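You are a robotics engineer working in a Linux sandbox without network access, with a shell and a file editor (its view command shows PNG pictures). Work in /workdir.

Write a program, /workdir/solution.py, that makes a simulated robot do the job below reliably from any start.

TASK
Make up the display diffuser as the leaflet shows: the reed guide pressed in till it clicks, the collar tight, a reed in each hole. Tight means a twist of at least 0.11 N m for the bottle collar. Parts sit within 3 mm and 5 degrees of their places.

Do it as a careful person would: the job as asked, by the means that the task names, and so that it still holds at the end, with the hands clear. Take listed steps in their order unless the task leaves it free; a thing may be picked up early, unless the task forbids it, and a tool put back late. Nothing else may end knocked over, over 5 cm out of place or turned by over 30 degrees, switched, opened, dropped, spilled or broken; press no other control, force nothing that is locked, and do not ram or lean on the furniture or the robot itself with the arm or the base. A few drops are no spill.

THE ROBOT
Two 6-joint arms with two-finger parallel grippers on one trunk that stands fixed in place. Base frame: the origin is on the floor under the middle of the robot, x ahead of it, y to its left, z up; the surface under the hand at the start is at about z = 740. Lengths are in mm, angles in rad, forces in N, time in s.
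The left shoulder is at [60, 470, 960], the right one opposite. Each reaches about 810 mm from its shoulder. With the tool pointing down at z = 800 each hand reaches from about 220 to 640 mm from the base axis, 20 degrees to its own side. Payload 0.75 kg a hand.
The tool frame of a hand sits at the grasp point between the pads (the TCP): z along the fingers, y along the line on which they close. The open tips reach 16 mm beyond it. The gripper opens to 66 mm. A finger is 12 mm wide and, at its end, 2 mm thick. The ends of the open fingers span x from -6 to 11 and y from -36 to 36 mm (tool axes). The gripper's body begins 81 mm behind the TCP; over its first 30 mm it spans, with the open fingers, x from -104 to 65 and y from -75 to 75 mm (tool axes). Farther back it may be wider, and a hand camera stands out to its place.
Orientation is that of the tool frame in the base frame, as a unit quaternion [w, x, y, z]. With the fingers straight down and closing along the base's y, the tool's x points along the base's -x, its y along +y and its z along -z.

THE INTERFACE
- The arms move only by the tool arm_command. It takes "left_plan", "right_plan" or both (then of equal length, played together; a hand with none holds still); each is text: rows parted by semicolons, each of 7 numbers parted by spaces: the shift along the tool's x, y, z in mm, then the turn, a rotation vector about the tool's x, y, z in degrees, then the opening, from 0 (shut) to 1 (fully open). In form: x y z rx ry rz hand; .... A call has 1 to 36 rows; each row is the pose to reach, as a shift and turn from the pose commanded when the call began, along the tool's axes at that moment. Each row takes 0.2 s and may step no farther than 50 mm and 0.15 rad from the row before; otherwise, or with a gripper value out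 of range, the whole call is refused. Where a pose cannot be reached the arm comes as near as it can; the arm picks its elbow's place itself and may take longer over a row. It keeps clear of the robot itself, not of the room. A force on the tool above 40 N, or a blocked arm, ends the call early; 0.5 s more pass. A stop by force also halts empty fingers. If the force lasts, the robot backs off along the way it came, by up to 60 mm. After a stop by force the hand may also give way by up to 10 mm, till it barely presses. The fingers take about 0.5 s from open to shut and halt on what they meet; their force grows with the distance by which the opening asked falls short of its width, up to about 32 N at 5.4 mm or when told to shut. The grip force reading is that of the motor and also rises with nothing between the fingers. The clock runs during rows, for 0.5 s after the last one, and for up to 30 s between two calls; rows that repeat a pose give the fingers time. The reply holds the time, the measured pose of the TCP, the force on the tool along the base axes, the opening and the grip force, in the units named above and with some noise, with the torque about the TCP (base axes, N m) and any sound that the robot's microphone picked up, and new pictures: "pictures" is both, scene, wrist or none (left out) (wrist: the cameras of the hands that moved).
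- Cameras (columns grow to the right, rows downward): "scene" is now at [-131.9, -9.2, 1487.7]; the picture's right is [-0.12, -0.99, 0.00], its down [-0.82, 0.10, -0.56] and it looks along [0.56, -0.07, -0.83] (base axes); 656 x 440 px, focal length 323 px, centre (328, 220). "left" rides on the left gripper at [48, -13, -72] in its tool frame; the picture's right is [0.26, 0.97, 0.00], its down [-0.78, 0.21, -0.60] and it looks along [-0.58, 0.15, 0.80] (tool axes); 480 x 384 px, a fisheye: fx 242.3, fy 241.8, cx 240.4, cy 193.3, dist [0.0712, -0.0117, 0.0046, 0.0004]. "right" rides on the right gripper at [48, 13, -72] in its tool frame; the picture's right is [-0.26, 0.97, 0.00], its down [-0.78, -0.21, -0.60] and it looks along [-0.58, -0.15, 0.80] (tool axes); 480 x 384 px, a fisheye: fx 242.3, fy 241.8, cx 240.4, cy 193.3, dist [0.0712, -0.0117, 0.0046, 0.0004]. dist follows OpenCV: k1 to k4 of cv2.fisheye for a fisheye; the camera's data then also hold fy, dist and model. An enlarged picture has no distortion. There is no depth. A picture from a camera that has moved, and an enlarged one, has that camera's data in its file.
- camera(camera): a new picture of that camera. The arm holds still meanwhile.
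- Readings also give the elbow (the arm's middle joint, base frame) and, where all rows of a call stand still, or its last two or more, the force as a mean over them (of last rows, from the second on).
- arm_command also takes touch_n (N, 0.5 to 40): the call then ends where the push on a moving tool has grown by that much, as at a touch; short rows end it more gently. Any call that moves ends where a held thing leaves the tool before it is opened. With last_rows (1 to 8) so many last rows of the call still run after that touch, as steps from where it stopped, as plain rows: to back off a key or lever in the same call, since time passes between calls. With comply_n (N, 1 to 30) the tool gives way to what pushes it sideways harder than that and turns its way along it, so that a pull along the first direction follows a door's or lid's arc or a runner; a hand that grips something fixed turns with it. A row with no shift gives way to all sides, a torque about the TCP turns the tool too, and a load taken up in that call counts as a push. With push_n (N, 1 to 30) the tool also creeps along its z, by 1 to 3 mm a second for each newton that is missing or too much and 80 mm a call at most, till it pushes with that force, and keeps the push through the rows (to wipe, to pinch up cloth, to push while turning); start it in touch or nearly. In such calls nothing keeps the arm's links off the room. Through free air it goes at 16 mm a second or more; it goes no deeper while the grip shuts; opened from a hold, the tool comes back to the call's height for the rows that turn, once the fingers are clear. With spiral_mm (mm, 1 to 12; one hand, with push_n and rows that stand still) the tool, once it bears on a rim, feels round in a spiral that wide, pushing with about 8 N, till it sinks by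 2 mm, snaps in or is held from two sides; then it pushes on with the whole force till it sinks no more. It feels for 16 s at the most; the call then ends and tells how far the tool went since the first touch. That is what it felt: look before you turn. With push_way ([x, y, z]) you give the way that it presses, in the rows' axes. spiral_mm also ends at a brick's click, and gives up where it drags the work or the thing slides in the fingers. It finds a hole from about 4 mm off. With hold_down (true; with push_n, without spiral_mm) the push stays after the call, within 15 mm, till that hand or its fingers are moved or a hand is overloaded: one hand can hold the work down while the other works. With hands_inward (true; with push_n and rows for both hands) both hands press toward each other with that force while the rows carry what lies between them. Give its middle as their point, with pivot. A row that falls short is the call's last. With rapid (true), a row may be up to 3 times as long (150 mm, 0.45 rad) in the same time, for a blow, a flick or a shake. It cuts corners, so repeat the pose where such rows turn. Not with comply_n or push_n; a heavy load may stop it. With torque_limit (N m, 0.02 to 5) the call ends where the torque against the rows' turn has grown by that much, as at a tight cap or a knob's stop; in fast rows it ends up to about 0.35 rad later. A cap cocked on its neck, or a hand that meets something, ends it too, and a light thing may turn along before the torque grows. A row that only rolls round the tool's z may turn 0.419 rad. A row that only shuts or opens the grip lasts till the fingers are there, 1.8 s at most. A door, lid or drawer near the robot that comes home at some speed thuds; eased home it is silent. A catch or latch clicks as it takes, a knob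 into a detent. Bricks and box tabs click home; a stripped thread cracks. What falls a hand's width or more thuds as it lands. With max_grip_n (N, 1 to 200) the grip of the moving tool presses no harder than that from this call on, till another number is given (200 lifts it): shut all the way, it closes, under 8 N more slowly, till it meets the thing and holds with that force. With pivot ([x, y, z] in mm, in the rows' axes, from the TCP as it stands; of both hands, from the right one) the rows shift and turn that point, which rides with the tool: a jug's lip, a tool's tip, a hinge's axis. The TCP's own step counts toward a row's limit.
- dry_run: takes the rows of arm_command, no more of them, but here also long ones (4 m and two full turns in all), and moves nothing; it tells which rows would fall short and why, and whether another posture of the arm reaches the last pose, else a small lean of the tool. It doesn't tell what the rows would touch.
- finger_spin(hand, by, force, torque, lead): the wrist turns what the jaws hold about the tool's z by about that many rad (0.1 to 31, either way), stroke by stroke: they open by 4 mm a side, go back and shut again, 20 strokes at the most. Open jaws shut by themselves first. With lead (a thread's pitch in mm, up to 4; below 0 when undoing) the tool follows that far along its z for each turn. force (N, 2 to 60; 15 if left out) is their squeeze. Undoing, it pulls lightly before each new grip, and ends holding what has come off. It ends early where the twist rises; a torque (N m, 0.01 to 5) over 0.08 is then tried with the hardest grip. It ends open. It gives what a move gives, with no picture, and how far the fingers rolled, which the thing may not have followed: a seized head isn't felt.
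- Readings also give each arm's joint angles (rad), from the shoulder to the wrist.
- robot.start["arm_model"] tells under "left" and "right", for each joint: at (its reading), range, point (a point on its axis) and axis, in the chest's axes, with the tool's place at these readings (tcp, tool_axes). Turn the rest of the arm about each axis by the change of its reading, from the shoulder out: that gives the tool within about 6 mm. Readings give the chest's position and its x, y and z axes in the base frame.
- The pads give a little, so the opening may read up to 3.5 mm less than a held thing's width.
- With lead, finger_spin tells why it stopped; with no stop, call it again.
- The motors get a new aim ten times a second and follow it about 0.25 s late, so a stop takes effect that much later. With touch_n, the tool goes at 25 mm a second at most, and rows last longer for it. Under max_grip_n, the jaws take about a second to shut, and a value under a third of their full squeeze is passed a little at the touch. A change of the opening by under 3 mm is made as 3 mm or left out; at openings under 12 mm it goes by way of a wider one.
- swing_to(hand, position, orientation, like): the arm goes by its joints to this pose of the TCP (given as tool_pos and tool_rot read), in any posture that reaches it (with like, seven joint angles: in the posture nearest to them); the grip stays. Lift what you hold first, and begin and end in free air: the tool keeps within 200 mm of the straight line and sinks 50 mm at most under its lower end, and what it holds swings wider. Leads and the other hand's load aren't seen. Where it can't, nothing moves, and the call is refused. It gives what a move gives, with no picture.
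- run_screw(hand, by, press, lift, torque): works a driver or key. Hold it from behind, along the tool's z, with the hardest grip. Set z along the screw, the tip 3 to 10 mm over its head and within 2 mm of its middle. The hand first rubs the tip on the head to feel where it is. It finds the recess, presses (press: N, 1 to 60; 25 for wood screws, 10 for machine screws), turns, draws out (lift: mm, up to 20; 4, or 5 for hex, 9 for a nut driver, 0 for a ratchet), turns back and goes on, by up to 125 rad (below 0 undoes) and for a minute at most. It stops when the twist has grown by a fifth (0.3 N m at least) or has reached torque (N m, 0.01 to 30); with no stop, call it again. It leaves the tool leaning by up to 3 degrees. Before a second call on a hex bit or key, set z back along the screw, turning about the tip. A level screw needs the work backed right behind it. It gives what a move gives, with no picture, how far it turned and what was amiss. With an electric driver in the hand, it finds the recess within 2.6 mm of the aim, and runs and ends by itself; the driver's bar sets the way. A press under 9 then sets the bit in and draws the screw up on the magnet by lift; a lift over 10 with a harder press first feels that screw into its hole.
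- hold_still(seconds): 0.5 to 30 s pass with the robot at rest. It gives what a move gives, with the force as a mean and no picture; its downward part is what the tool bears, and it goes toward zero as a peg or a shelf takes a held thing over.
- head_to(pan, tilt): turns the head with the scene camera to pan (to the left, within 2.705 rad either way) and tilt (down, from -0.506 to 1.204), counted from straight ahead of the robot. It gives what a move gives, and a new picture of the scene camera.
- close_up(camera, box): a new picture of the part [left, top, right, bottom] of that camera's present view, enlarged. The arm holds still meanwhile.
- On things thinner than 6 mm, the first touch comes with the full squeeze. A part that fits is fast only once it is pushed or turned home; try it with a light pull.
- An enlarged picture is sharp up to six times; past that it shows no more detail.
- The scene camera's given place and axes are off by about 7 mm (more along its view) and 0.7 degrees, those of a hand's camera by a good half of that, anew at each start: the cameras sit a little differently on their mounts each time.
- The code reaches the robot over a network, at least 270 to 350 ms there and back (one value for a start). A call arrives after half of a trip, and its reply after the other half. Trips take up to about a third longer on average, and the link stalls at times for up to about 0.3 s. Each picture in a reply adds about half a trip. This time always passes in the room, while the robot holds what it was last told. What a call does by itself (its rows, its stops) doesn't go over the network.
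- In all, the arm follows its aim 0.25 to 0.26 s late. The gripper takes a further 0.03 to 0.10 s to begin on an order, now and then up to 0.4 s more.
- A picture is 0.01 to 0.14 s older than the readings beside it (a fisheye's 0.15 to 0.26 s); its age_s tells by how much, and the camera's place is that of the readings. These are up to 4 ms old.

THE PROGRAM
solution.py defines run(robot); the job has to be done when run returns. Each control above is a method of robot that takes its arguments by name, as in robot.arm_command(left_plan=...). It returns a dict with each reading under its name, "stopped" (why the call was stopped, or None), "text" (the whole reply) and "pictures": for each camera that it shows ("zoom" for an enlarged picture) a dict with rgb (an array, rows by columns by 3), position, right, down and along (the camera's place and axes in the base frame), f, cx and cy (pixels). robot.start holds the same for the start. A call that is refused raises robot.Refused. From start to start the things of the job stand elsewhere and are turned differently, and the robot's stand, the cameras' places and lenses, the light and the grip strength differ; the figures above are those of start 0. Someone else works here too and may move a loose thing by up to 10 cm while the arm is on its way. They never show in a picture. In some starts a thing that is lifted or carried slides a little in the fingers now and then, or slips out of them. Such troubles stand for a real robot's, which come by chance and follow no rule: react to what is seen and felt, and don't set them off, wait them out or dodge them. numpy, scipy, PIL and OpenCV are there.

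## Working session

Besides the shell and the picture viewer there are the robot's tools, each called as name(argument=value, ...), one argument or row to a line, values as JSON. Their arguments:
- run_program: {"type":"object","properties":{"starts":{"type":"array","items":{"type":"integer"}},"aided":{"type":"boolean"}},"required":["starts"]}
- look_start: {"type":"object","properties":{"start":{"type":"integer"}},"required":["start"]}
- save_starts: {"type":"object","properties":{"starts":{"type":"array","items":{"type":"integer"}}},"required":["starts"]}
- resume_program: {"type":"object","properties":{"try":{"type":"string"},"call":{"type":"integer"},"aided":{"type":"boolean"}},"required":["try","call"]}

Start 0 reads:
time: 0.0
left_tool_pos: [362.3, 207.8, 1051.4]
left_tool_rot: [-0.007, 0.002, 1.0, 0.006]
left_contact_force: [0.1, 0.0, 0.4]
left_wrist_torque: [-0.02, 0.0, 0.04]
left_gripper_width: 66.0
left_grip_force: 0.0
left_joint angles: [0.714, 0.152, 0.0, 1.408, 0.0, 1.602, 0.71]
left_elbow: [138.9, 402.0, 1248.0]
right_tool_pos: [332.3, -118.0, 989.4]
right_tool_rot: [-0.007, -0.002, 1.0, -0.008]
right_contact_force: [-0.4, -0.5, 0.7]
right_wrist_torque: [0.01, 0.02, 0.01]
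right_gripper_width: 66.0
right_grip_force: 0.1
right_joint angles: [0.911, 0.323, 0.0, 1.372, 0.002, 1.47, 0.908]
right_elbow: [153.0, -349.9, 1225.9]
chest position: [-0.1, 0.1, 960.1]
chest axes: [[1.0, 0.0, 0.0], [0.0, 1.0, 0.0], [0.0, 0.0, 1.0]]
head pan, tilt: [-0.122, 0.976]
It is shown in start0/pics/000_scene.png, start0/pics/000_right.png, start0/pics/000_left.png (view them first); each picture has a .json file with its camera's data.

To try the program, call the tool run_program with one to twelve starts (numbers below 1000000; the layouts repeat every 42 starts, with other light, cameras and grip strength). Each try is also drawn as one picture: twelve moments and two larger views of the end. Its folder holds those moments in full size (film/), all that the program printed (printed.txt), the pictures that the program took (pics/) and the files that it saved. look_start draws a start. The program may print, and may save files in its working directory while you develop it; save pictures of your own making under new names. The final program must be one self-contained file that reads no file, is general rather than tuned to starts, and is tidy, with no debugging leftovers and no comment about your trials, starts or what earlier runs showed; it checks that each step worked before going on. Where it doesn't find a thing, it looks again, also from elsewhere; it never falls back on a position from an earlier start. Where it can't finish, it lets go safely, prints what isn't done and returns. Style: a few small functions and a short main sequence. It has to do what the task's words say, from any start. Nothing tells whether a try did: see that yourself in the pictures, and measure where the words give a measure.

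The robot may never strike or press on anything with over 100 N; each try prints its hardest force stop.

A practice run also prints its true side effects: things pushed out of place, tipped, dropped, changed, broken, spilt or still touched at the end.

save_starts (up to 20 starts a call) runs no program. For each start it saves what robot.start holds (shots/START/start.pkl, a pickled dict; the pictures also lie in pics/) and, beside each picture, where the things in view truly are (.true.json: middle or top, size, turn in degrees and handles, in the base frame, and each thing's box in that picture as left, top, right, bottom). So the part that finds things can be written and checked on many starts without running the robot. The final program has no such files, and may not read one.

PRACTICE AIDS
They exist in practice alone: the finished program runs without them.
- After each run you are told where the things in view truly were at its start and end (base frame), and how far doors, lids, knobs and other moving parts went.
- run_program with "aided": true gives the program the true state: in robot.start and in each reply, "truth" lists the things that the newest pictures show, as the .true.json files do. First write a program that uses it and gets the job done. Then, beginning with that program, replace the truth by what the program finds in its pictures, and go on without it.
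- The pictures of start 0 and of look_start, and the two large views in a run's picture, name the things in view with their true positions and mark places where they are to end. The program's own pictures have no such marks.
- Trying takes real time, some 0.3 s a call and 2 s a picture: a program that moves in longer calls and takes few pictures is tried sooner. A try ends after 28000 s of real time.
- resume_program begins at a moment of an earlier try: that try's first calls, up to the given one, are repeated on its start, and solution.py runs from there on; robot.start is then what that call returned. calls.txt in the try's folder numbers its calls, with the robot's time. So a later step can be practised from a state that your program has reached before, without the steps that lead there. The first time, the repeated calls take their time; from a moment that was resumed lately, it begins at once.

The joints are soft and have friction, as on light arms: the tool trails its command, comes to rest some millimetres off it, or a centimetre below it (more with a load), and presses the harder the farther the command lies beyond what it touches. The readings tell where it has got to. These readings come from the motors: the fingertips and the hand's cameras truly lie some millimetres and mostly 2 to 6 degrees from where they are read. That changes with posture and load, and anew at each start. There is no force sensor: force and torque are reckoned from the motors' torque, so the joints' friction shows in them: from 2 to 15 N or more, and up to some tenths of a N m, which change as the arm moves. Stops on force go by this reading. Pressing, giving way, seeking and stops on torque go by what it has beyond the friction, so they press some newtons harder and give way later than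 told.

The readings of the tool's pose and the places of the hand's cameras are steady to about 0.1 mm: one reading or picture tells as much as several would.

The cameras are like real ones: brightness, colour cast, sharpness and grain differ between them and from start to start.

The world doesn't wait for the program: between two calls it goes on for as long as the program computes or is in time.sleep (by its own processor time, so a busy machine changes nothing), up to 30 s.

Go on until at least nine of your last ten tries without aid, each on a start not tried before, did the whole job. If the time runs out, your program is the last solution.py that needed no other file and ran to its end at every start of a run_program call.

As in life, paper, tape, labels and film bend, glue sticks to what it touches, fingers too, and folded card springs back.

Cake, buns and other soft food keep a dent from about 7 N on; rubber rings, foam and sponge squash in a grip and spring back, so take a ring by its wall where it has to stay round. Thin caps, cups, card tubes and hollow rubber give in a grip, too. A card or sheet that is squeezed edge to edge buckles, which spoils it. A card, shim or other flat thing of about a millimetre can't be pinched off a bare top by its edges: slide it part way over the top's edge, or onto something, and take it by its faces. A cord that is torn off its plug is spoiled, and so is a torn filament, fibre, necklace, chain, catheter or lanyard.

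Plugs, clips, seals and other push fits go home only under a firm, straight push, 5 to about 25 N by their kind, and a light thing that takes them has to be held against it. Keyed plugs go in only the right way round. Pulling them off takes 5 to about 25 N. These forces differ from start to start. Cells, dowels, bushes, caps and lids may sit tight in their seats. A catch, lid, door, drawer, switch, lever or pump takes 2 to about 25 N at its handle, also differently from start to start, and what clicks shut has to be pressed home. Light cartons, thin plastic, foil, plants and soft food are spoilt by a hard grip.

```bash
cd /workdir; ls -laR . | head -50; for f in start0/pics/*.json; do echo $f; cat $f; echo; done; nproc; free -g; python3 -V
```

```text
.:
total 16
drwxr-xr-x  4 agent agent 4096 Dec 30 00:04 .
drwxr-xr-x 22 root  root  4096 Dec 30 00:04 ..
drwxr-xr-x  2 agent agent 4096 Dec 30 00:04 pics
drwxr-xr-x  3 agent agent 4096 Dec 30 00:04 start0

./pics:
total 8
drwxr-xr-x 2 agent agent 4096 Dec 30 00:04 .
drwxr-xr-x 4 agent agent 4096 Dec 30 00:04 ..

./start0:
total 12
drwxr-xr-x 3 agent agent 4096 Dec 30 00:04 .
drwxr-xr-x 4 agent agent 4096 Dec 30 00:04 ..
drwxr-xr-x 2 agent agent 4096 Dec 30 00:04 pics

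./start0/pics:
total 944
drwxr-xr-x 2 agent agent   4096 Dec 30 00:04 .
drwxr-xr-x 3 agent agent   4096 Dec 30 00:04 ..
-rw-r--r-- 1 agent agent    271 Jan  1  1970 000_left.json
-rw-r--r-- 1 agent agent 259989 Jan  1  1970 000_left.png
-rw-r--r-- 1 agent agent    274 Jan  1  1970 000_right.json
-rw-r--r-- 1 agent agent 259235 Jan  1  1970 000_right.png
-rw-r--r-- 1 agent agent    197 Jan  1  1970 000_scene.json
-rw-r--r-- 1 agent agent 418033 Jan  1  1970 000_scene.png
start0/pics/000_left.json
{"position": [316.2, 193.5, 1124.4], "right": [-0.2545, 0.967, 0.0152], "down": [0.7843, 0.1972, 0.5882], "along": [0.5657, 0.1616, -0.8085], "f": 242.3, "cx": 240.4, "cy": 193.3, "fy": 241.8, "dist": [0.0712, -0.0117, 0.0046, 0.0004], "model": "fisheye", "age_s": 0.183}
start0/pics/000_right.json
{"position": [284.7, -105.2, 1062.7], "right": [0.2504, 0.968, -0.0192], "down": [0.7845, -0.1912, 0.5898], "along": [0.5673, -0.1628, -0.8073], "f": 242.3, "cx": 240.4, "cy": 193.3, "fy": 241.8, "dist": [0.0712, -0.0117, 0.0046, 0.0004], "model": "fisheye", "age_s": 0.191}
start0/pics/000_scene.json
{"position": [-131.9, -9.2, 1487.7], "right": [-0.1222, -0.9925, 0.0], "down": [-0.8222, 0.1012, -0.5601], "along": [0.5559, -0.0684, -0.8284], "f": 323.3, "cx": 328.0, "cy": 220.0, "age_s": 0.028}
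2
               total        used        free      shared  buff/cache   available
Mem:               3           0           3           0           0           3
Swap:              0           0           0
Python 3.13.15
```

View /workdir/start0/pics/000_scene.png

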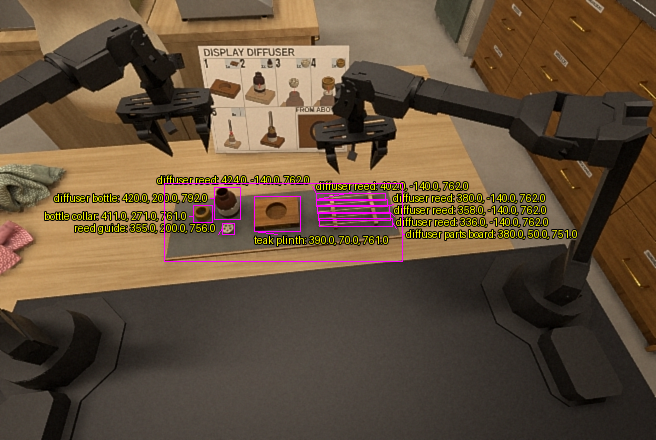

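View /workdir/start0/pics/000_right.png

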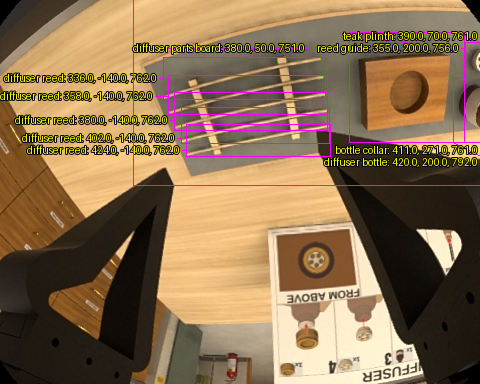

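View /workdir/start0/pics/000_left.png

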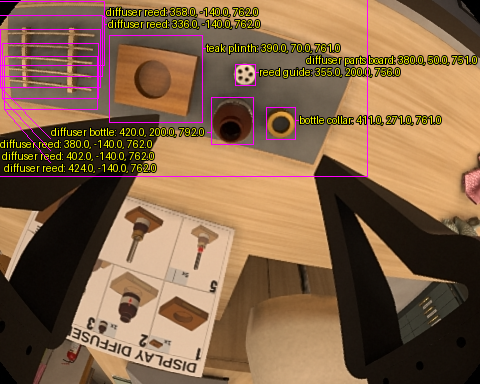

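save_starts(
  starts=[0,1,2,3,4,5,6,7,8,9,10,11,12,13,14,15,16,17,18,19],
)

```text
shots/0: start.pkl, pics/000_scene.true.json, pics/000_right.true.json, pics/000_left.true.json
shots/1: start.pkl, pics/000_scene.true.json, pics/000_right.true.json, pics/000_left.true.json
shots/2: start.pkl, pics/000_scene.true.json, pics/000_right.true.json, pics/000_left.true.json
shots/3: start.pkl, pics/000_scene.true.json, pics/000_right.true.json, pics/000_left.true.json
shots/4: start.pkl, pics/000_scene.true.json, pics/000_right.true.json, pics/000_left.true.json
shots/5: start.pkl, pics/000_scene.true.json, pics/000_right.true.json, pics/000_left.true.json
shots/6: start.pkl, pics/000_scene.true.json, pics/000_right.true.json, pics/000_left.true.json
shots/7: start.pkl, pics/000_scene.true.json, pics/000_right.true.json, pics/000_left.true.json
shots/8: start.pkl, pics/000_scene.true.json, pics/000_right.true.json, pics/000_left.true.json
shots/9: start.pkl, pics/000_scene.true.json, pics/000_right.true.json, pics/000_left.true.json
shots/10: start.pkl, pics/000_scene.true.json, pics/000_right.true.json, pics/000_left.true.json
shots/11: start.pkl, pics/000_scene.true.json, pics/000_right.true.json, pics/000_left.true.json
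shots/12: start.pkl, pics/000_scene.true.json, pics/000_right.true.json, pics/000_left.true.json
shots/13: start.pkl, pics/000_scene.true.json, pics/000_right.true.json, pics/000_left.true.json
shots/14: start.pkl, pics/000_scene.true.json, pics/000_right.true.json, pics/000_left.true.json
shots/15: start.pkl, pics/000_scene.true.json, pics/000_right.true.json, pics/000_left.true.json
shots/16: start.pkl, pics/000_scene.true.json, pics/000_right.true.json, pics/000_left.true.json
shots/17: start.pkl, pics/000_scene.true.json, pics/000_right.true.json, pics/000_left.true.json
shots/18: start.pkl, pics/000_scene.true.json, pics/000_right.true.json, pics/000_left.true.json
shots/19: start.pkl, pics/000_scene.true.json, pics/000_right.true.json, pics/000_left.true.json
```

```bash
cd /workdir; cat > solution.py <<'EOF'
import numpy as np, pickle
from PIL import Image
def run(robot):
    s = robot.start
    print({k:(v if k not in('pictures',) else None) for k,v in s.items()})
    r = robot.close_up(camera='scene', box=[190,35,360,165])
    print(r['text'])
    r = robot.close_up(camera='scene', box=[150,170,420,270])
    r = robot.close_up(camera='right', box=[260,220,420,384])
    r = robot.close_up(camera='left', box=[60,190,250,384])
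    r = robot.close_up(camera='left', box=[200,50,310,160])
    print({k:(v if k not in('rgb',) else v.shape) for k,v in r['pictures']['zoom'].items()})
    print([m for m in dir(robot)])
EOF
```

```text
(no output)
```

run_program(
  starts=[0],
  aided=true,
)

```text
start 0: the program ran to its end; ended at 3 s after 5 calls; force stops 0; side effects: none; picture: runs/002_start0/film.png
truly, at the start (base frame, mm): diffuser bottle middle [420.0, 200.0, 792.0], turned -90.0 degrees; diffuser reed middle [336.0, -140.0, 762.0], turned -180.0 degrees; diffuser reed middle [358.0, -140.0, 762.0], turned -180.0 degrees; diffuser reed middle [380.0, -140.0, 762.0], turned -180.0 degrees; diffuser reed middle [402.0, -140.0, 762.0], turned -180.0 degrees; diffuser reed middle [424.0, -140.0, 762.0], turned -180.0 degrees; reed guide middle [355.0, 200.0, 756.0], turned -56.0 degrees; bottle collar middle [411.0, 271.0, 761.0], turned 16.0 degrees; diffuser parts board middle [380.0, 50.0, 751.0], turned -90.0 degrees; teak plinth middle [390.0, 70.0, 761.0], turned -90.0 degrees
truly, at the end (base frame, mm): diffuser bottle middle [420.0, 200.0, 792.0], turned -90.0 degrees; diffuser reed middle [336.0, -140.0, 762.0], turned -180.0 degrees; diffuser reed middle [358.0, -140.0, 762.0], turned -180.0 degrees; diffuser reed middle [380.0, -140.0, 762.0], turned -180.0 degrees; diffuser reed middle [402.0, -140.0, 762.0], turned -180.0 degrees; diffuser reed middle [424.0, -140.0, 762.0], turned -180.0 degrees; reed guide middle [355.0, 200.0, 756.0], turned -56.0 degrees; bottle collar middle [411.0, 271.0, 761.0], turned 16.0 degrees; diffuser parts board middle [380.0, 50.0, 751.0], turned -90.0 degrees; teak plinth middle [390.0, 70.0, 761.0],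 turned -90.0 degrees
, 'yaw': -90.0, 'tilt': 0, 'foot_top_z': [740.0, 763.0]}, {'name': 'teak plinth', 'centre': [390.0, 70.0, 761.0], 'size': [120.0, 90.0, 24.0], 'yaw': -90.0, 'tilt': 0, 'foot_top_z': [749.0, 773.0]}], 'pictures': None, 'arm_model': {'left': {'at': [0.71401, 0.15167, 0.0, 1.40796, 0.00052, 1.60186, 0.71017], 'range': [[-3.05433, 3.05433], [-1.81514, 1.22173], [0.0, 0.0], [0.03491, 3.10669], [-3.05433, 3.05433], [-1.8326, 2.19911], [-3.05433, 3.05433]], 'point': [[60.0, 470.0, -48.1], [60.0, 470.0, 0.0], [60.0, 470.0, 0.0], [138.7, 401.8, 287.6], [289.9, 270.8, 289.8], [365.4, 205.3, 290.9], [363.8, 206.6, 186.2]], 'axis': [[0.0, 0.0, -1.0], [0.6549, 0.7557, 0.0], [0.0, 0.0, 0.0], [0.6549, 0.7557, 0.0], [-0.7557, 0.6549, -0.0112], [0.6549, 0.7557, -0.0005], [0.0154, -0.0126, 0.9998]], 'slides': [False, False, False, False, False, False, False], 'tcp': [362.4, 207.8, 91.2], 'tool_axes': [[-0.9999, 0.0031, 0.0146], [0.0033, 0.9999, 0.0126], [-0.0146, 0.0126, -0.9998]]}, 'right': {'at': [0.91176, 0.32219, 0.0, 1.37113, 0.00175, 1.46974, 0.90705], 'range': [[-3.05433, 3.05433], [-1.81514, 1.22173], [0.0, 0.0], [0.03491, 3.10669], [-3.05433, 3.05433], [-1.8326, 2.19911], [-3.05433, 3.05433]], 'point': [[60.0, -470.0, -48.0], [60.0, -470.0, 0.0], [60.0, -470.0, 0.0], [152.8, -350.3, 265.7], [274.3, -193.3, 241.3], [335.1, -114.9, 229.1], [333.6, -116.5, 124.3]], 'axis': [[0.0, 0.0, 1.0], [-0.7906, 0.6124, 0.0], [0.0, 0.0, 0.0], [-0.7906, 0.6124, 0.0], [0.6078, 0.7847, -0.1222], [-0.7905, 0.6125, 0.0018], [-0.0145, -0.0158, -0.9998]], 'slides': [False, False, False, False, False, False, False], 'tcp': [332.3, -118.0, 29.4], 'tool_axes': [[-0.9999, -0.0036, 0.0138], [-0.0039, 0.9999, -0.0158], [-0.0137, -0.0158, -0.9998]]}}}
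3.38 times; it has an f, cx and cy of its own
{'position': array([ 316.2,  193.9, 1124.4]), 'right': array([-0.2547,  0.9669,  0.018 ]), 'down': array([0.7846, 0.1958, 0.5883]), 'along': array([ 0.5653,  0.1639, -0.8085]), 'f': 901.2, 'cx': 176.9, 'cy': 604.7, 'age_s': 0.159, 'rgb': (480, 480, 3)}
['Refused', '__class__', '__delattr__', '__dict__', '__dir__', '__doc__', '__eq__', '__firstlineno__', '__format__', '__ge__', '__getattr__', '__getattribute__', '__getstate__', '__gt__', '__hash__', '__init__', '__init_subclass__', '__le__', '__lt__', '__module__', '__ne__', '__new__', '__reduce__', '__reduce_ex__', '__repr__', '__setattr__', '__sizeof__', '__static_attributes__', '__str__', '__subclasshook__', '__weakref__', '_answer', '_n', 'start']
```

```bash
cd /workdir; ls -R runs | head -50; cat runs/002_start0/printed.txt | head -c 6000; cat runs/002_start0/calls.txt; cat shots/0/pics/000_scene.true.json
```

```text
runs:
002_start0

runs/002_start0:
calls.txt
film
film.png
pics
printed.txt
solution.py

runs/002_start0/film:
00_0s.png
01_0s.png
02_0s.png
03_0s.png
04_0s.png
05_0s.png
06_3s.png
07_3s.png
08_3s.png
09_3s.png
10_3s.png
11_3s.png

runs/002_start0/pics:
000_left.json
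000_left.png
000_right.json
000_right.png
000_scene.json
000_scene.png
001_zoom.json
001_zoom.png
002_zoom.json
002_zoom.png
003_zoom.json
003_zoom.png
004_zoom.json
004_zoom.png
005_zoom.json
005_zoom.png
{'stopped': None, 'text': 'time: 0.0\nleft_tool_pos: [362.3, 207.8, 1051.4]\nleft_tool_rot: [-0.007, 0.002, 1.0, 0.006]\nleft_contact_force: [0.1, 0.0, 0.4]\nleft_wrist_torque: [-0.02, 0.0, 0.04]\nleft_gripper_width: 66.0\nleft_grip_force: 0.0\nleft_joint angles: [0.714, 0.152, 0.0, 1.408, 0.0, 1.602, 0.71]\nleft_elbow: [138.9, 402.0, 1248.0]\nright_tool_pos: [332.3, -118.0, 989.4]\nright_tool_rot: [-0.007, -0.002, 1.0, -0.008]\nright_contact_force: [-0.4, -0.5, 0.7]\nright_wrist_torque: [0.01, 0.02, 0.01]\nright_gripper_width: 66.0\nright_grip_force: 0.1\nright_joint angles: [0.911, 0.323, 0.0, 1.372, 0.002, 1.47, 0.908]\nright_elbow: [153.0, -349.9, 1225.9]\nchest position: [-0.1, 0.1, 960.1]\nchest axes: [[1.0, 0.0, 0.0], [0.0, 1.0, 0.0], [0.0, 0.0, 1.0]]\nhead pan, tilt: [-0.122, 0.976]', 'time': 0.0, 'left_tool_pos': [362.3, 207.8, 1051.4], 'left_tool_rot': [-0.007, 0.002, 1.0, 0.006], 'left_contact_force': [0.1, 0.0, 0.4], 'left_wrist_torque': [-0.02, 0.0, 0.04], 'left_gripper_width': 66.0, 'left_grip_force': 0.0, 'left_joint angles': [0.714, 0.152, 0.0, 1.408, 0.0, 1.602, 0.71], 'left_elbow': [138.9, 402.0, 1248.0], 'right_tool_pos': [332.3, -118.0, 989.4], 'right_tool_rot': [-0.007, -0.002, 1.0, -0.008], 'right_contact_force': [-0.4, -0.5, 0.7], 'right_wrist_torque': [0.01, 0.02, 0.01], 'right_gripper_width': 66.0, 'right_grip_force': 0.1, 'right_joint angles': [0.911, 0.323, 0.0, 1.372, 0.002, 1.47, 0.908], 'right_elbow': [153.0, -349.9, 1225.9], 'chest position': [-0.1, 0.1, 960.1], 'chest axes': [[1.0, 0.0, 0.0], [0.0, 1.0, 0.0], [0.0, 0.0, 1.0]], 'head pan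, tilt': [-0.122, 0.976], 'truth': [{'name': 'diffuser bottle', 'centre': [420.0, 200.0, 792.0], 'size': [56.0, 56.0, 86.0], 'yaw': -90.0, 'tilt': 0, 'foot_top_z': [749.0, 835.0]}, {'name': 'diffuser reed', 'centre': [336.0, -140.0, 762.0], 'size': [3.0, 3.0, 200.0], 'yaw': -180.0, 'tilt': 90, 'foot_top_z': [760.0, 763.0]}, {'name': 'diffuser reed', 'centre': [358.0, -140.0, 762.0], 'size': [3.0, 3.0, 200.0], 'yaw': -180.0, 'tilt': 90, 'foot_top_z': [760.0, 763.0]}, {'name': 'diffuser reed', 'centre': [380.0, -140.0, 762.0], 'size': [3.0, 3.0, 200.0], 'yaw': -180.0, 'tilt': 90, 'foot_top_z': [760.0, 763.0]}, {'name': 'diffuser reed', 'centre': [402.0, -140.0, 762.0], 'size': [3.0, 3.0, 200.0], 'yaw': -180.0, 'tilt': 90, 'foot_top_z': [760.0, 763.0]}, {'name': 'diffuser reed', 'centre': [424.0, -140.0, 762.0], 'size': [3.0, 3.0, 200.0], 'yaw': -180.0, 'tilt': 90, 'foot_top_z': [760.0, 763.0]}, {'name': 'reed guide', 'centre': [355.0, 200.0, 756.0], 'size': [30.0, 29.0, 15.0], 'yaw': -56.0, 'tilt': 0, 'foot_top_z': [749.0, 764.0]}, {'name': 'bottle collar', 'centre': [411.0, 271.0, 761.0], 'size': [42.0, 42.0, 24.0], 'yaw': 16.0, 'tilt': 0, 'foot_top_z': [749.0, 773.0]}, {'name': 'diffuser parts board', 'centre': [380.0, 50.0, 751.0], 'size': [620.0, 190.0, 23.0], 'yaw': -90.0, 'tilt': 0, 'foot_top_z': [740.0, 763.0]}, {'name': 'teak plinth', 'centre': [390.0, 70.0, 761.0], 'size': [120.0, 90.0, 24.0], 'yaw': -90.0, 'tilt': 0, 'foot_top_z': [749.0, 773.0]}], 'pictures': None, 'arm_model': {'left': {'at': [0.71401, 0.15167, 0.0, 1.40796, 0.00052, 1.60186, 0.71017], 'range': [[-3.05433, 3.05433], [-1.81514, 1.22173], [0.0, 0.0], [0.03491, 3.10669], [-3.05433, 3.05433], [-1.8326, 2.19911], [-3.05433, 3.05433]], 'point': [[60.0, 470.0, -48.1], [60.0, 470.0, 0.0], [60.0, 470.0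, 0.0], [138.7, 401.8, 287.6], [289.9, 270.8, 289.8], [365.4, 205.3, 290.9], [363.8, 206.6, 186.2]], 'axis': [[0.0, 0.0, -1.0], [0.6549, 0.7557, 0.0], [0.0, 0.0, 0.0], [0.6549, 0.7557, 0.0], [-0.7557, 0.6549, -0.0112], [0.6549, 0.7557, -0.0005], [0.0154, -0.0126, 0.9998]], 'slides': [False, False, False, False, False, False, False], 'tcp': [362.4, 207.8, 91.2], 'tool_axes': [[-0.9999, 0.0031, 0.0146], [0.0033, 0.9999, 0.0126], [-0.0146, 0.0126, -0.9998]]}, 'right': {'at': [0.91176, 0.32219, 0.0, 1.37113, 0.00175, 1.46974, 0.90705], 'range': [[-3.05433, 3.05433], [-1.81514, 1.22173], [0.0, 0.0], [0.03491, 3.10669], [-3.05433, 3.05433], [-1.8326, 2.19911], [-3.05433, 3.05433]], 'point': [[60.0, -470.0, -48.0], [60.0, -470.0, 0.0], [60.0, -470.0, 0.0], [152.8, -350.3, 265.7], [274.3, -193.3, 241.3], [335.1, -114.9, 229.1], [333.6, -116.5, 124.3]], 'axis': [[0.0, 0.0, 1.0], [-0.7906, 0.6124, 0.0], [0.0, 0.0, 0.0], [-0.7906, 0.6124, 0.0], [0.6078, 0.7847, -0.1222], [-0.7905, 0.6125, 0.0018], [-0.0145, -0.0158, -0.9998]], 'slides': [False, False, False, False, False, False, False], 'tcp': [332.3, -118.0, 29.4], 'tool_axes': [[-0.9999, -0.0036, 0.0138], [-0.0039, 0.9999, -0.0158], [-0.0137, -0.0158, -0.9998]]}}}
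3.38 times; it has an f, cx and cy of its own
{'position': array([ 316.2,  193.9, 1124.4]), 'right': array([-0.2547,  0.9669,  0.018 ]), 'down': array([0.7846, 0.1958, 0.5883]), 'along': array([ 0.5653,  0.1639, -0.8085]), 'f': 901.2, 'cx': 176.9, 'cy': 604.7, 'age_s': 0.159, 'rgb': (480, 480, 3)}
['Refused', '__class__', '__delattr__', '__dict__', '__dir__', '__doc__', '__eq__', '__firstlineno__', '__format__', '__ge__', '__getattr__', '__getattribute__', '__getstate__', '__gt__', '__hash__', '__init__', '__init_subclass__', '__le__', '__lt__', '__module__', '__ne__', '__new__', '__reduce__', '__reduce_ex__', '__repr__', '__setattr__', '__sizeof__', '__static_attributes__', '__str__', '__subclasshook__', '__weakref__', '_answer', '_n', 'start']
1 0.2 s close_up
2 0.8 s close_up
3 1.3 s close_up
4 1.9 s close_up
5 2.5 s close_up
{"time_s": 0.0, "things": [{"name": "diffuser bottle", "centre": [420.0, 200.0, 792.0], "size": [56.0, 56.0, 86.0], "yaw": -90.0, "tilt": 0, "foot_top_z": [749.0, 835.0], "box": [214, 187, 240, 219]}, {"name": "diffuser reed", "centre": [336.0, -140.0, 762.0], "size": [3.0, 3.0, 200.0], "yaw": -180.0, "tilt": 90, "foot_top_z": [760.0, 763.0], "box": [319, 218, 392, 226]}, {"name": "diffuser reed", "centre": [358.0, -140.0, 762.0], "size": [3.0, 3.0, 200.0], "yaw": -180.0, "tilt": 90, "foot_top_z": [760.0, 763.0], "box": [318, 212, 390, 220]}, {"name": "diffuser reed", "centre": [380.0, -140.0, 762.0], "size": [3.0, 3.0, 200.0], "yaw": -180.0, "tilt": 90, "foot_top_z": [760.0, 763.0], "box": [317, 205, 389, 213]}, {"name": "diffuser reed", "centre": [402.0, -140.0, 762.0], "size": [3.0, 3.0, 200.0], "yaw": -180.0, "tilt": 90, "foot_top_z": [760.0, 763.0], "box": [316, 199, 387, 206]}, {"name": "diffuser reed", "centre": [424.0, -140.0, 762.0], "size":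 [3.0, 3.0, 200.0], "yaw": -180.0, "tilt": 90, "foot_top_z": [760.0, 763.0], "box": [316, 193, 385, 200]}, {"name": "reed guide", "centre": [355.0, 200.0, 756.0], "size": [30.0, 29.0, 15.0], "yaw": -56.0, "tilt": 0, "foot_top_z": [749.0, 764.0], "box": [222, 223, 234, 234]}, {"name": "bottle collar", "centre": [411.0, 271.0, 761.0], "size": [42.0, 42.0, 24.0], "yaw": 16.0, "tilt": 0, "foot_top_z": [749.0, 773.0], "box": [193, 205, 212, 222]}, {"name": "diffuser parts board", "centre": [380.0, 50.0, 751.0], "size": [620.0, 190.0, 23.0], "yaw": -90.0, "tilt": 0, "foot_top_z": [740.0, 763.0], "box": [164, 183, 402, 261]}, {"name": "teak plinth", "centre": [390.0, 70.0, 761.0], "size": [120.0, 90.0, 24.0], "yaw": -90.0, "tilt": 0, "foot_top_z": [749.0, 773.0], "box": [254, 196, 300, 231]}]}
```

View /workdir/runs/002_start0/film.png

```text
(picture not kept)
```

View /workdir/runs/002_start0/pics/001_zoom.png

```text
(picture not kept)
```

View /workdir/runs/002_start0/pics/002_zoom.png

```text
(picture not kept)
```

View /workdir/runs/002_start0/pics/003_zoom.png

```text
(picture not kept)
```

View /workdir/runs/002_start0/pics/005_zoom.png

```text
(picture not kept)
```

```bash
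cd /workdir; cat > /tmp/lay.py <<'EOF'
import json,pickle,glob,numpy as np
from PIL import Image
ims=[]
for s in range(20):
    t=json.load(open(f'shots/{s}/pics/000_scene.true.json'))['things']
    st=pickle.load(open(f'shots/{s}/start.pkl','rb'))
    print('start',s,'L',st['left_tool_pos'],'R',st['right_tool_pos'],st['head pan, tilt'],st['chest position'], np.round(st['pictures']['scene']['position']), st['pictures']['scene']['f'])
    for o in t:
        print('    ',o['name'],o['centre'],o['size'],o['yaw'],o['tilt'],o['foot_top_z'])
    ims.append(st['pictures']['scene']['rgb'])
for k in range(0,20,6):
    g=ims[k:k+6]
    while len(g)<6: g.append(np.zeros_like(g[0]))
    Image.fromarray(np.vstack([np.hstack(g[0:2]),np.hstack(g[2:4]),np.hstack(g[4:6])])).save(f'/tmp/lay{k}.png')
EOF
python3 /tmp/lay.py | grep -v "diffuser reed" 
```

```text
start 0 L [362.3, 207.8, 1051.4] R [332.3, -118.0, 989.4] [-0.122, 0.976] [-0.1, 0.1, 960.1] [-132.   -9. 1488.] 323.3
     diffuser bottle [420.0, 200.0, 792.0] [56.0, 56.0, 86.0] -90.0 0 [749.0, 835.0]
     reed guide [355.0, 200.0, 756.0] [30.0, 29.0, 15.0] -56.0 0 [749.0, 764.0]
     bottle collar [411.0, 271.0, 761.0] [42.0, 42.0, 24.0] 16.0 0 [749.0, 773.0]
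     diffuser parts board [380.0, 50.0, 751.0] [620.0, 190.0, 23.0] -90.0 0 [740.0, 763.0]
     teak plinth [390.0, 70.0, 761.0] [120.0, 90.0, 24.0] -90.0 0 [749.0, 773.0]
start 1 L [350.8, 226.7, 1000.7] R [343.5, -77.8, 1014.3] [-0.058, 1.031] [0.0, 0.1, 960.0] [-135.   -4. 1484.] 322.4
     diffuser bottle [510.0, 252.0, 792.0] [56.0, 56.0, 86.0] -125.0 0 [749.0, 835.0]
     reed guide [322.0, 303.0, 748.0] [30.0, 29.0, 15.0] 48.0 5 [739.0, 758.0]
     bottle collar [406.0, 330.0, 761.0] [42.0, 42.0, 24.0] 76.0 0 [749.0, 773.0]
     teak plinth [440.0, 120.0, 761.0] [120.0, 90.0, 24.0] -90.0 0 [749.0, 773.0]
     diffuser parts board [430.0, 100.0, 751.0] [620.0, 190.0, 23.0] -90.0 0 [740.0, 763.0]
start 2 L [261.8, 124.3, 1069.0] R [274.4, -89.9, 1078.8] [-0.26, 0.909] [-0.0, -0.1, 959.9] [-130.  -21. 1493.] 261.3
     diffuser bottle [553.0, 191.0, 792.0] [56.0, 56.0, 86.0] 45.0 0 [749.0, 835.0]
     reed guide [413.0, 182.0, 756.0] [30.0, 29.0, 15.0] -132.0 0 [749.0, 764.0]
     bottle collar [429.0, 244.0, 761.0] [42.0, 42.0, 24.0] -18.0 0 [749.0, 773.0]
     teak plinth [490.0, 20.0, 761.0] [120.0, 90.0, 24.0] -90.0 0 [749.0, 773.0]
     diffuser parts board [480.0, 0.0, 751.0] [620.0, 190.0, 23.0] -90.0 0 [740.0, 763.0]
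start 3 L [374.4, 184.2, 1003.8] R [334.3, -110.5, 1017.3] [0.291, 0.824] [-0.0, 0.1, 960.1] [-126.   24. 1500.] 314.7
     diffuser bottle [406.0, 212.0, 792.0] [56.0, 56.0, 86.0] 91.0 0 [749.0, 835.0]
     reed guide [330.0, 189.0, 756.0] [30.0, 29.0, 15.0] -34.0 0 [749.0, 764.0]
     bottle collar [223.0, 264.0, 758.0] [42.0, 42.0, 24.0] -68.0 18 [738.0, 778.0]
     teak plinth [340.0, 70.0, 761.0] [120.0, 90.0, 24.0] -90.0 0 [749.0, 773.0]
     diffuser parts board [330.0, 50.0, 751.0] [620.0, 190.0, 23.0] -90.0 0 [740.0, 763.0]
     diffuser leaflet [682.0, -47.0, 873.0] [420.0, 193.0, 265.0] -97.0 0 [740.0, 1005.0]
start 4 L [333.4, 116.5, 993.3] R [269.5, -103.8, 1067.1] [-0.23, 1.011] [-0.1, 0.1, 959.9] [-136.  -17. 1485.] 264.3
     diffuser bottle [559.0, 184.0, 792.0] [56.0, 56.0, 86.0] -54.0 0 [749.0, 835.0]
     reed guide [372.0, 178.0, 748.0] [30.0, 29.0, 15.0] -43.0 5 [739.0, 758.0]
     bottle collar [439.0, 224.0, 761.0] [42.0, 42.0, 24.0] -45.0 0 [749.0, 773.0]
     teak plinth [490.0, 20.0, 761.0] [120.0, 90.0, 24.0] -90.0 0 [749.0, 773.0]
     diffuser parts board [480.0, 0.0, 751.0] [620.0, 190.0, 23.0] -90.0 0 [740.0, 763.0]
start 5 L [287.3, -16.0, 961.0] R [394.6, -453.8, 1036.1] [-0.243, 0.874] [-0.0, -0.0, 960.0] [-127.  -20. 1496.] 266.2
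     diffuser bottle [544.0, -266.0, 768.0] [56.0, 56.0, 86.0] 97.0 90 [728.0, 808.0]
     reed guide [467.0, 12.0, 756.0] [30.0, 29.0, 15.0] 110.0 0 [749.0, 764.0]
     bottle collar [482.0, 82.0, 759.0] [42.0, 42.0, 24.0] 159.0 23 [738.0, 781.0]
     teak plinth [390.0, -130.0, 761.0] [120.0, 90.0, 24.0] -90.0 0 [749.0, 773.0]
     diffuser parts board [380.0, -150.0, 751.0] [620.0, 190.0, 23.0] -90.0 0 [740.0, 763.0]
start 6 L [328.9, 129.4, 1012.6] R [383.9, -162.2, 984.0] [0.18, 0.857] [0.0, 0.0, 960.1] [-125.   15. 1497.] 263.3
     diffuser bottle [445.0, 164.0, 788.0] [56.0, 56.0, 86.0] -14.0 15 [738.0, 838.0]
     reed guide [346.0, 123.0, 756.0] [30.0, 29.0, 15.0] -29.0 0 [749.0, 764.0]
     bottle collar [270.0, 216.0, 761.0] [42.0, 42.0, 24.0] -71.0 0 [749.0, 773.0]
     teak plinth [340.0, 20.0, 761.0] [120.0, 90.0, 24.0] -90.0 0 [749.0, 773.0]
     diffuser parts board [330.0, 0.0, 751.0] [620.0, 190.0, 23.0] -90.0 0 [740.0, 763.0]
     diffuser leaflet [658.0, -79.0, 873.0] [420.0, 193.0, 265.0] -76.0 0 [740.0, 1005.0]
start 7 L [284.7, -37.7, 960.4] R [383.6, -403.6, 986.2] [-0.545, 0.974] [-0.2, -0.2, 960.0] [-142.  -39. 1488.] 299.4
     diffuser bottle [445.0, -67.0, 788.0] [56.0, 56.0, 86.0] 100.0 15 [738.0, 838.0]
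     reed guide [243.0, -181.0, 756.0] [30.0, 29.0, 15.0] 2.0 0 [749.0, 764.0]
     bottle collar [200.0, 127.0, 752.0] [42.0, 42.0, 24.0] -98.0 0 [740.0, 764.0]
     teak plinth [340.0, -80.0, 761.0] [120.0, 90.0, 24.0] -90.0 0 [749.0, 773.0]
     diffuser parts board [330.0, -100.0, 751.0] [620.0, 190.0, 23.0] -90.0 0 [740.0, 763.0]
     diffuser leaflet [646.0, -133.0, 873.0] [420.0, 193.0, 265.0] -97.0 0 [740.0, 1005.0]
start 8 L [280.2, 70.5, 1050.6] R [324.4, -264.5, 1091.4] [-0.024, 0.965] [0.0, -0.1, 960.2] [-131.   -2. 1489.] 251.6
     diffuser bottle [421.0, 158.0, 792.0] [56.0, 56.0, 86.0] -121.0 0 [749.0, 835.0]
     reed guide [468.0, -45.0, 748.0] [30.0, 29.0, 15.0] -30.0 180 [740.0, 755.0]
     bottle collar [189.0, 170.0, 752.0] [42.0, 42.0, 24.0] -91.0 0 [740.0, 764.0]
     teak plinth [340.0, -30.0, 761.0] [120.0, 90.0, 24.0] -90.0 0 [749.0, 773.0]
     diffuser parts board [330.0, -50.0, 751.0] [620.0, 190.0, 23.0] -90.0 0 [740.0, 763.0]
start 9 L [287.2, -14.8, 961.0] R [421.8, -380.9, 1017.1] [-0.328, 0.956] [-0.1, -0.1, 960.0] [-134.  -25. 1489.] 308.2
     diffuser bottle [499.0, -137.0, 788.0] [56.0, 56.0, 86.0] 144.0 13 [737.0, 838.0]
     reed guide [520.0, 36.0, 747.0] [30.0, 29.0, 15.0] 104.0 180 [740.0, 755.0]
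     bottle collar [365.0, 89.0, 761.0] [42.0, 42.0, 24.0] -77.0 0 [749.0, 773.0]
     teak plinth [390.0, -130.0, 761.0] [120.0, 90.0, 24.0] -90.0 0 [749.0, 773.0]
     diffuser parts board [380.0, -150.0, 751.0] [620.0, 190.0, 23.0] -90.0 0 [740.0, 763.0]
     diffuser leaflet [709.0, -211.0, 873.0] [420.0, 193.0, 265.0] -76.0 0 [740.0, 1005.0]
start 10 L [351.9, 23.1, 961.4] R [407.5, -375.9, 1062.4] [-0.401, 1.11] [0.0, -0.1, 959.9] [-146.  -26. 1478.] 322.4
     diffuser bottle [337.0, 105.0, 792.0] [56.0, 56.0, 86.0] -94.0 0 [749.0, 835.0]
     reed guide [218.0, -172.0, 754.0] [30.0, 29.0, 15.0] -146.0 71 [734.0, 774.0]
     bottle collar [218.0, 6.0, 757.0] [42.0, 42.0, 24.0] -46.0 15 [738.0, 777.0]
     teak plinth [340.0, -80.0, 761.0] [120.0, 90.0, 24.0] -90.0 0 [749.0, 773.0]
     diffuser parts board [330.0, -100.0, 751.0] [620.0, 190.0, 23.0] -90.0 0 [740.0, 763.0]
     diffuser leaflet [650.0, -92.0, 873.0] [420.0, 193.0, 265.0] -81.0 0 [740.0, 1005.0]
start 11 L [339.8, 97.6, 992.0] R [340.6, -242.1, 990.2] [-0.023, 0.845] [0.0, 0.0, 959.9] [-123.   -2. 1498.] 245.7
     diffuser bottle [420.0, 110.0, 792.0] [56.0, 56.0, 86.0] -76.0 0 [749.0, 835.0]
     reed guide [310.0, 86.0, 756.0] [30.0, 29.0, 15.0] -117.0 0 [749.0, 764.0]
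     bottle collar [330.0, 195.0, 761.0] [42.0, 42.0, 24.0] -90.0 0 [749.0, 773.0]
     teak plinth [340.0, -30.0, 761.0] [120.0, 90.0, 24.0] -90.0 0 [749.0, 773.0]
     diffuser parts board [330.0, -50.0, 751.0] [620.0, 190.0, 23.0] -90.0 0 [740.0, 763.0]
     diffuser leaflet [644.0, -55.0, 873.0] [420.0, 193.0, 265.0] -83.0 0 [740.0, 1005.0]
start 12 L [351.3, 27.4, 985.7] R [404.8, -391.1, 1072.0] [-0.129, 0.831] [-0.1, 0.0, 959.9] [-123.  -11. 1499.] 339.6
     diffuser bottle [548.0, -94.0, 788.0] [56.0, 56.0, 86.0] -156.0 14 [737.0, 838.0]
     reed guide [478.0, 76.0, 756.0] [30.0, 29.0, 15.0] -61.0 0 [749.0, 764.0]
     bottle collar [294.0, -80.0, 752.0] [42.0, 42.0, 24.0] 176.0 0 [740.0, 764.0]
     teak plinth [440.0, -80.0, 761.0] [120.0, 90.0, 24.0] -90.0 0 [749.0, 773.0]
     diffuser parts board [430.0, -100.0, 751.0] [620.0, 190.0, 23.0] -90.0 0 [740.0, 763.0]
start 13 L [350.2, 37.9, 961.5] R [308.9, -282.7, 1085.0] [-0.108, 1.009] [-0.0, -0.0, 959.9] [-134.   -8. 1485.] 296.4
     diffuser bottle [480.0, 100.0, 792.0] [56.0, 56.0, 86.0] 55.0 0 [749.0, 835.0]
     reed guide [540.0, -10.0, 747.0] [30.0, 29.0, 15.0] 133.0 0 [740.0, 755.0]
     bottle collar [397.0, 141.0, 761.0] [42.0, 42.0, 24.0] 130.0 0 [749.0, 773.0]
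     teak plinth [440.0, -80.0, 761.0] [120.0, 90.0, 24.0] -90.0 0 [749.0, 773.0]
     diffuser parts board [430.0, -100.0, 751.0] [620.0, 190.0, 23.0] -90.0 0 [740.0, 763.0]
     diffuser leaflet [758.0, -103.0, 873.0] [420.0, 193.0, 265.0] -86.0 0 [740.0, 1005.0]
start 14 L [326.6, 136.6, 1026.7] R [265.6, -115.3, 1083.5] [-0.133, 0.787] [-0.0, 0.1, 959.8] [-121.  -11. 1503.] 266.9
     diffuser bottle [557.0, 217.0, 792.0] [56.0, 56.0, 86.0] -102.0 0 [749.0, 835.0]
     reed guide [595.0, -31.0, 754.0] [30.0, 29.0, 15.0] -80.0 90 [740.0, 769.0]
     bottle collar [333.0, 300.0, 752.0] [42.0, 42.0, 24.0] 119.0 0 [740.0, 764.0]
     teak plinth [490.0, 70.0, 761.0] [120.0, 90.0, 24.0] -90.0 0 [749.0, 773.0]
     diffuser parts board [480.0, 50.0, 751.0] [620.0, 190.0, 23.0] -90.0 0 [740.0, 763.0]
start 15 L [321.6, 147.9, 1045.4] R [311.6, -167.5, 1055.7] [-0.204, 0.995] [0.1, -0.1, 960.0] [-134.  -15. 1486.] 301.9
     diffuser bottle [445.0, -8.0, 788.0] [56.0, 56.0, 86.0] -169.0 15 [738.0, 838.0]
     reed guide [240.0, 25.0, 756.0] [30.0, 29.0, 15.0] -24.0 0 [749.0, 764.0]
     bottle collar [199.0, 187.0, 752.0] [42.0, 42.0, 24.0] -72.0 0 [740.0, 764.0]
     teak plinth [340.0, 120.0, 761.0] [120.0, 90.0, 24.0] -90.0 0 [749.0, 773.0]
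     diffuser parts board [330.0, 100.0, 751.0] [620.0, 190.0, 23.0] -90.0 0 [740.0, 763.0]
     diffuser leaflet [682.0, 99.0, 873.0] [420.0, 193.0, 265.0] -110.0 0 [740.0, 1005.0]
start 16 L [306.1, 178.9, 1065.5] R [340.0, -92.6, 1017.9] [-0.138, 0.796] [-0.1, 0.2, 959.9] [-121.  -12. 1502.] 300.9
     diffuser bottle [495.0, 244.0, 788.0] [56.0, 56.0, 86.0] 82.0 16 [738.0, 838.0]
     reed guide [418.0, 252.0, 756.0] [30.0, 29.0, 15.0] 31.0 0 [749.0, 764.0]
     bottle collar [335.0, 264.0, 761.0] [42.0, 42.0, 24.0] 65.0 0 [749.0, 773.0]
     teak plinth [390.0, 70.0, 761.0] [120.0, 90.0, 24.0] -90.0 0 [749.0, 773.0]
     diffuser parts board [380.0, 50.0, 751.0] [620.0, 190.0, 23.0] -90.0 0 [740.0, 763.0]
     diffuser leaflet [728.0, -49.0, 873.0] [420.0, 193.0, 265.0] -75.0 0 [740.0, 1005.0]
start 17 L [287.3, -16.4, 960.5] R [354.3, -388.5, 1032.6] [-0.091, 0.922] [-0.1, 0.1, 960.0] [-128.   -7. 1492.] 309.6
     diffuser bottle [421.0, 77.0, 792.0] [56.0, 56.0, 86.0] 91.0 0 [749.0, 835.0]
     reed guide [297.0, -200.0, 756.0] [30.0, 29.0, 15.0] -128.0 0 [749.0, 764.0]
     bottle collar [300.0, 131.0, 761.0] [42.0, 42.0, 24.0] 167.0 0 [749.0, 773.0]
     teak plinth [390.0, -80.0, 761.0] [120.0, 90.0, 24.0] -90.0 0 [749.0, 773.0]
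     diffuser parts board [380.0, -100.0, 751.0] [620.0, 190.0, 23.0] -90.0 0 [740.0, 763.0]
start 18 L [351.7, 14.7, 961.2] R [360.6, -260.9, 1068.6] [-0.384, 0.888] [-0.0, -0.1, 960.3] [-132.  -30. 1495.] 294.7
     diffuser bottle [413.0, 77.0, 792.0] [56.0, 56.0, 86.0] -68.0 0 [749.0, 835.0]
     reed guide [321.0, 81.0, 756.0] [30.0, 29.0, 15.0] 21.0 0 [749.0, 764.0]
     bottle collar [431.0, 158.0, 760.0] [42.0, 42.0, 24.0] 174.0 24 [739.0, 780.0]
     teak plinth [340.0, -80.0, 761.0] [120.0, 90.0, 24.0] -90.0 0 [749.0, 773.0]
     diffuser parts board [330.0, -100.0, 751.0] [620.0, 190.0, 23.0] -90.0 0 [740.0, 763.0]
     diffuser leaflet [656.0, -137.0, 873.0] [420.0, 193.0, 265.0] -91.0 0 [740.0, 1005.0]
start 19 L [396.5, 128.2, 962.3] R [369.4, -194.6, 1021.9] [0.086, 1.012] [0.0, 0.1, 960.1] [-134.    6. 1485.] 255.6
     diffuser bottle [420.0, 100.0, 792.0] [56.0, 56.0, 86.0] -90.0 0 [749.0, 835.0]
     reed guide [348.0, 130.0, 756.0] [30.0, 29.0, 15.0] -160.0 0 [749.0, 764.0]
     bottle collar [441.0, 190.0, 761.0] [42.0, 42.0, 24.0] -110.0 0 [749.0, 773.0]
     teak plinth [390.0, -30.0, 761.0] [120.0, 90.0, 24.0] -90.0 0 [749.0, 773.0]
     diffuser parts board [380.0, -50.0, 751.0] [620.0, 190.0, 23.0] -90.0 0 [740.0, 763.0]
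     diffuser leaflet [718.0, -106.0, 873.0] [420.0, 193.0, 265.0] -77.0 0 [740.0, 1005.0]
```

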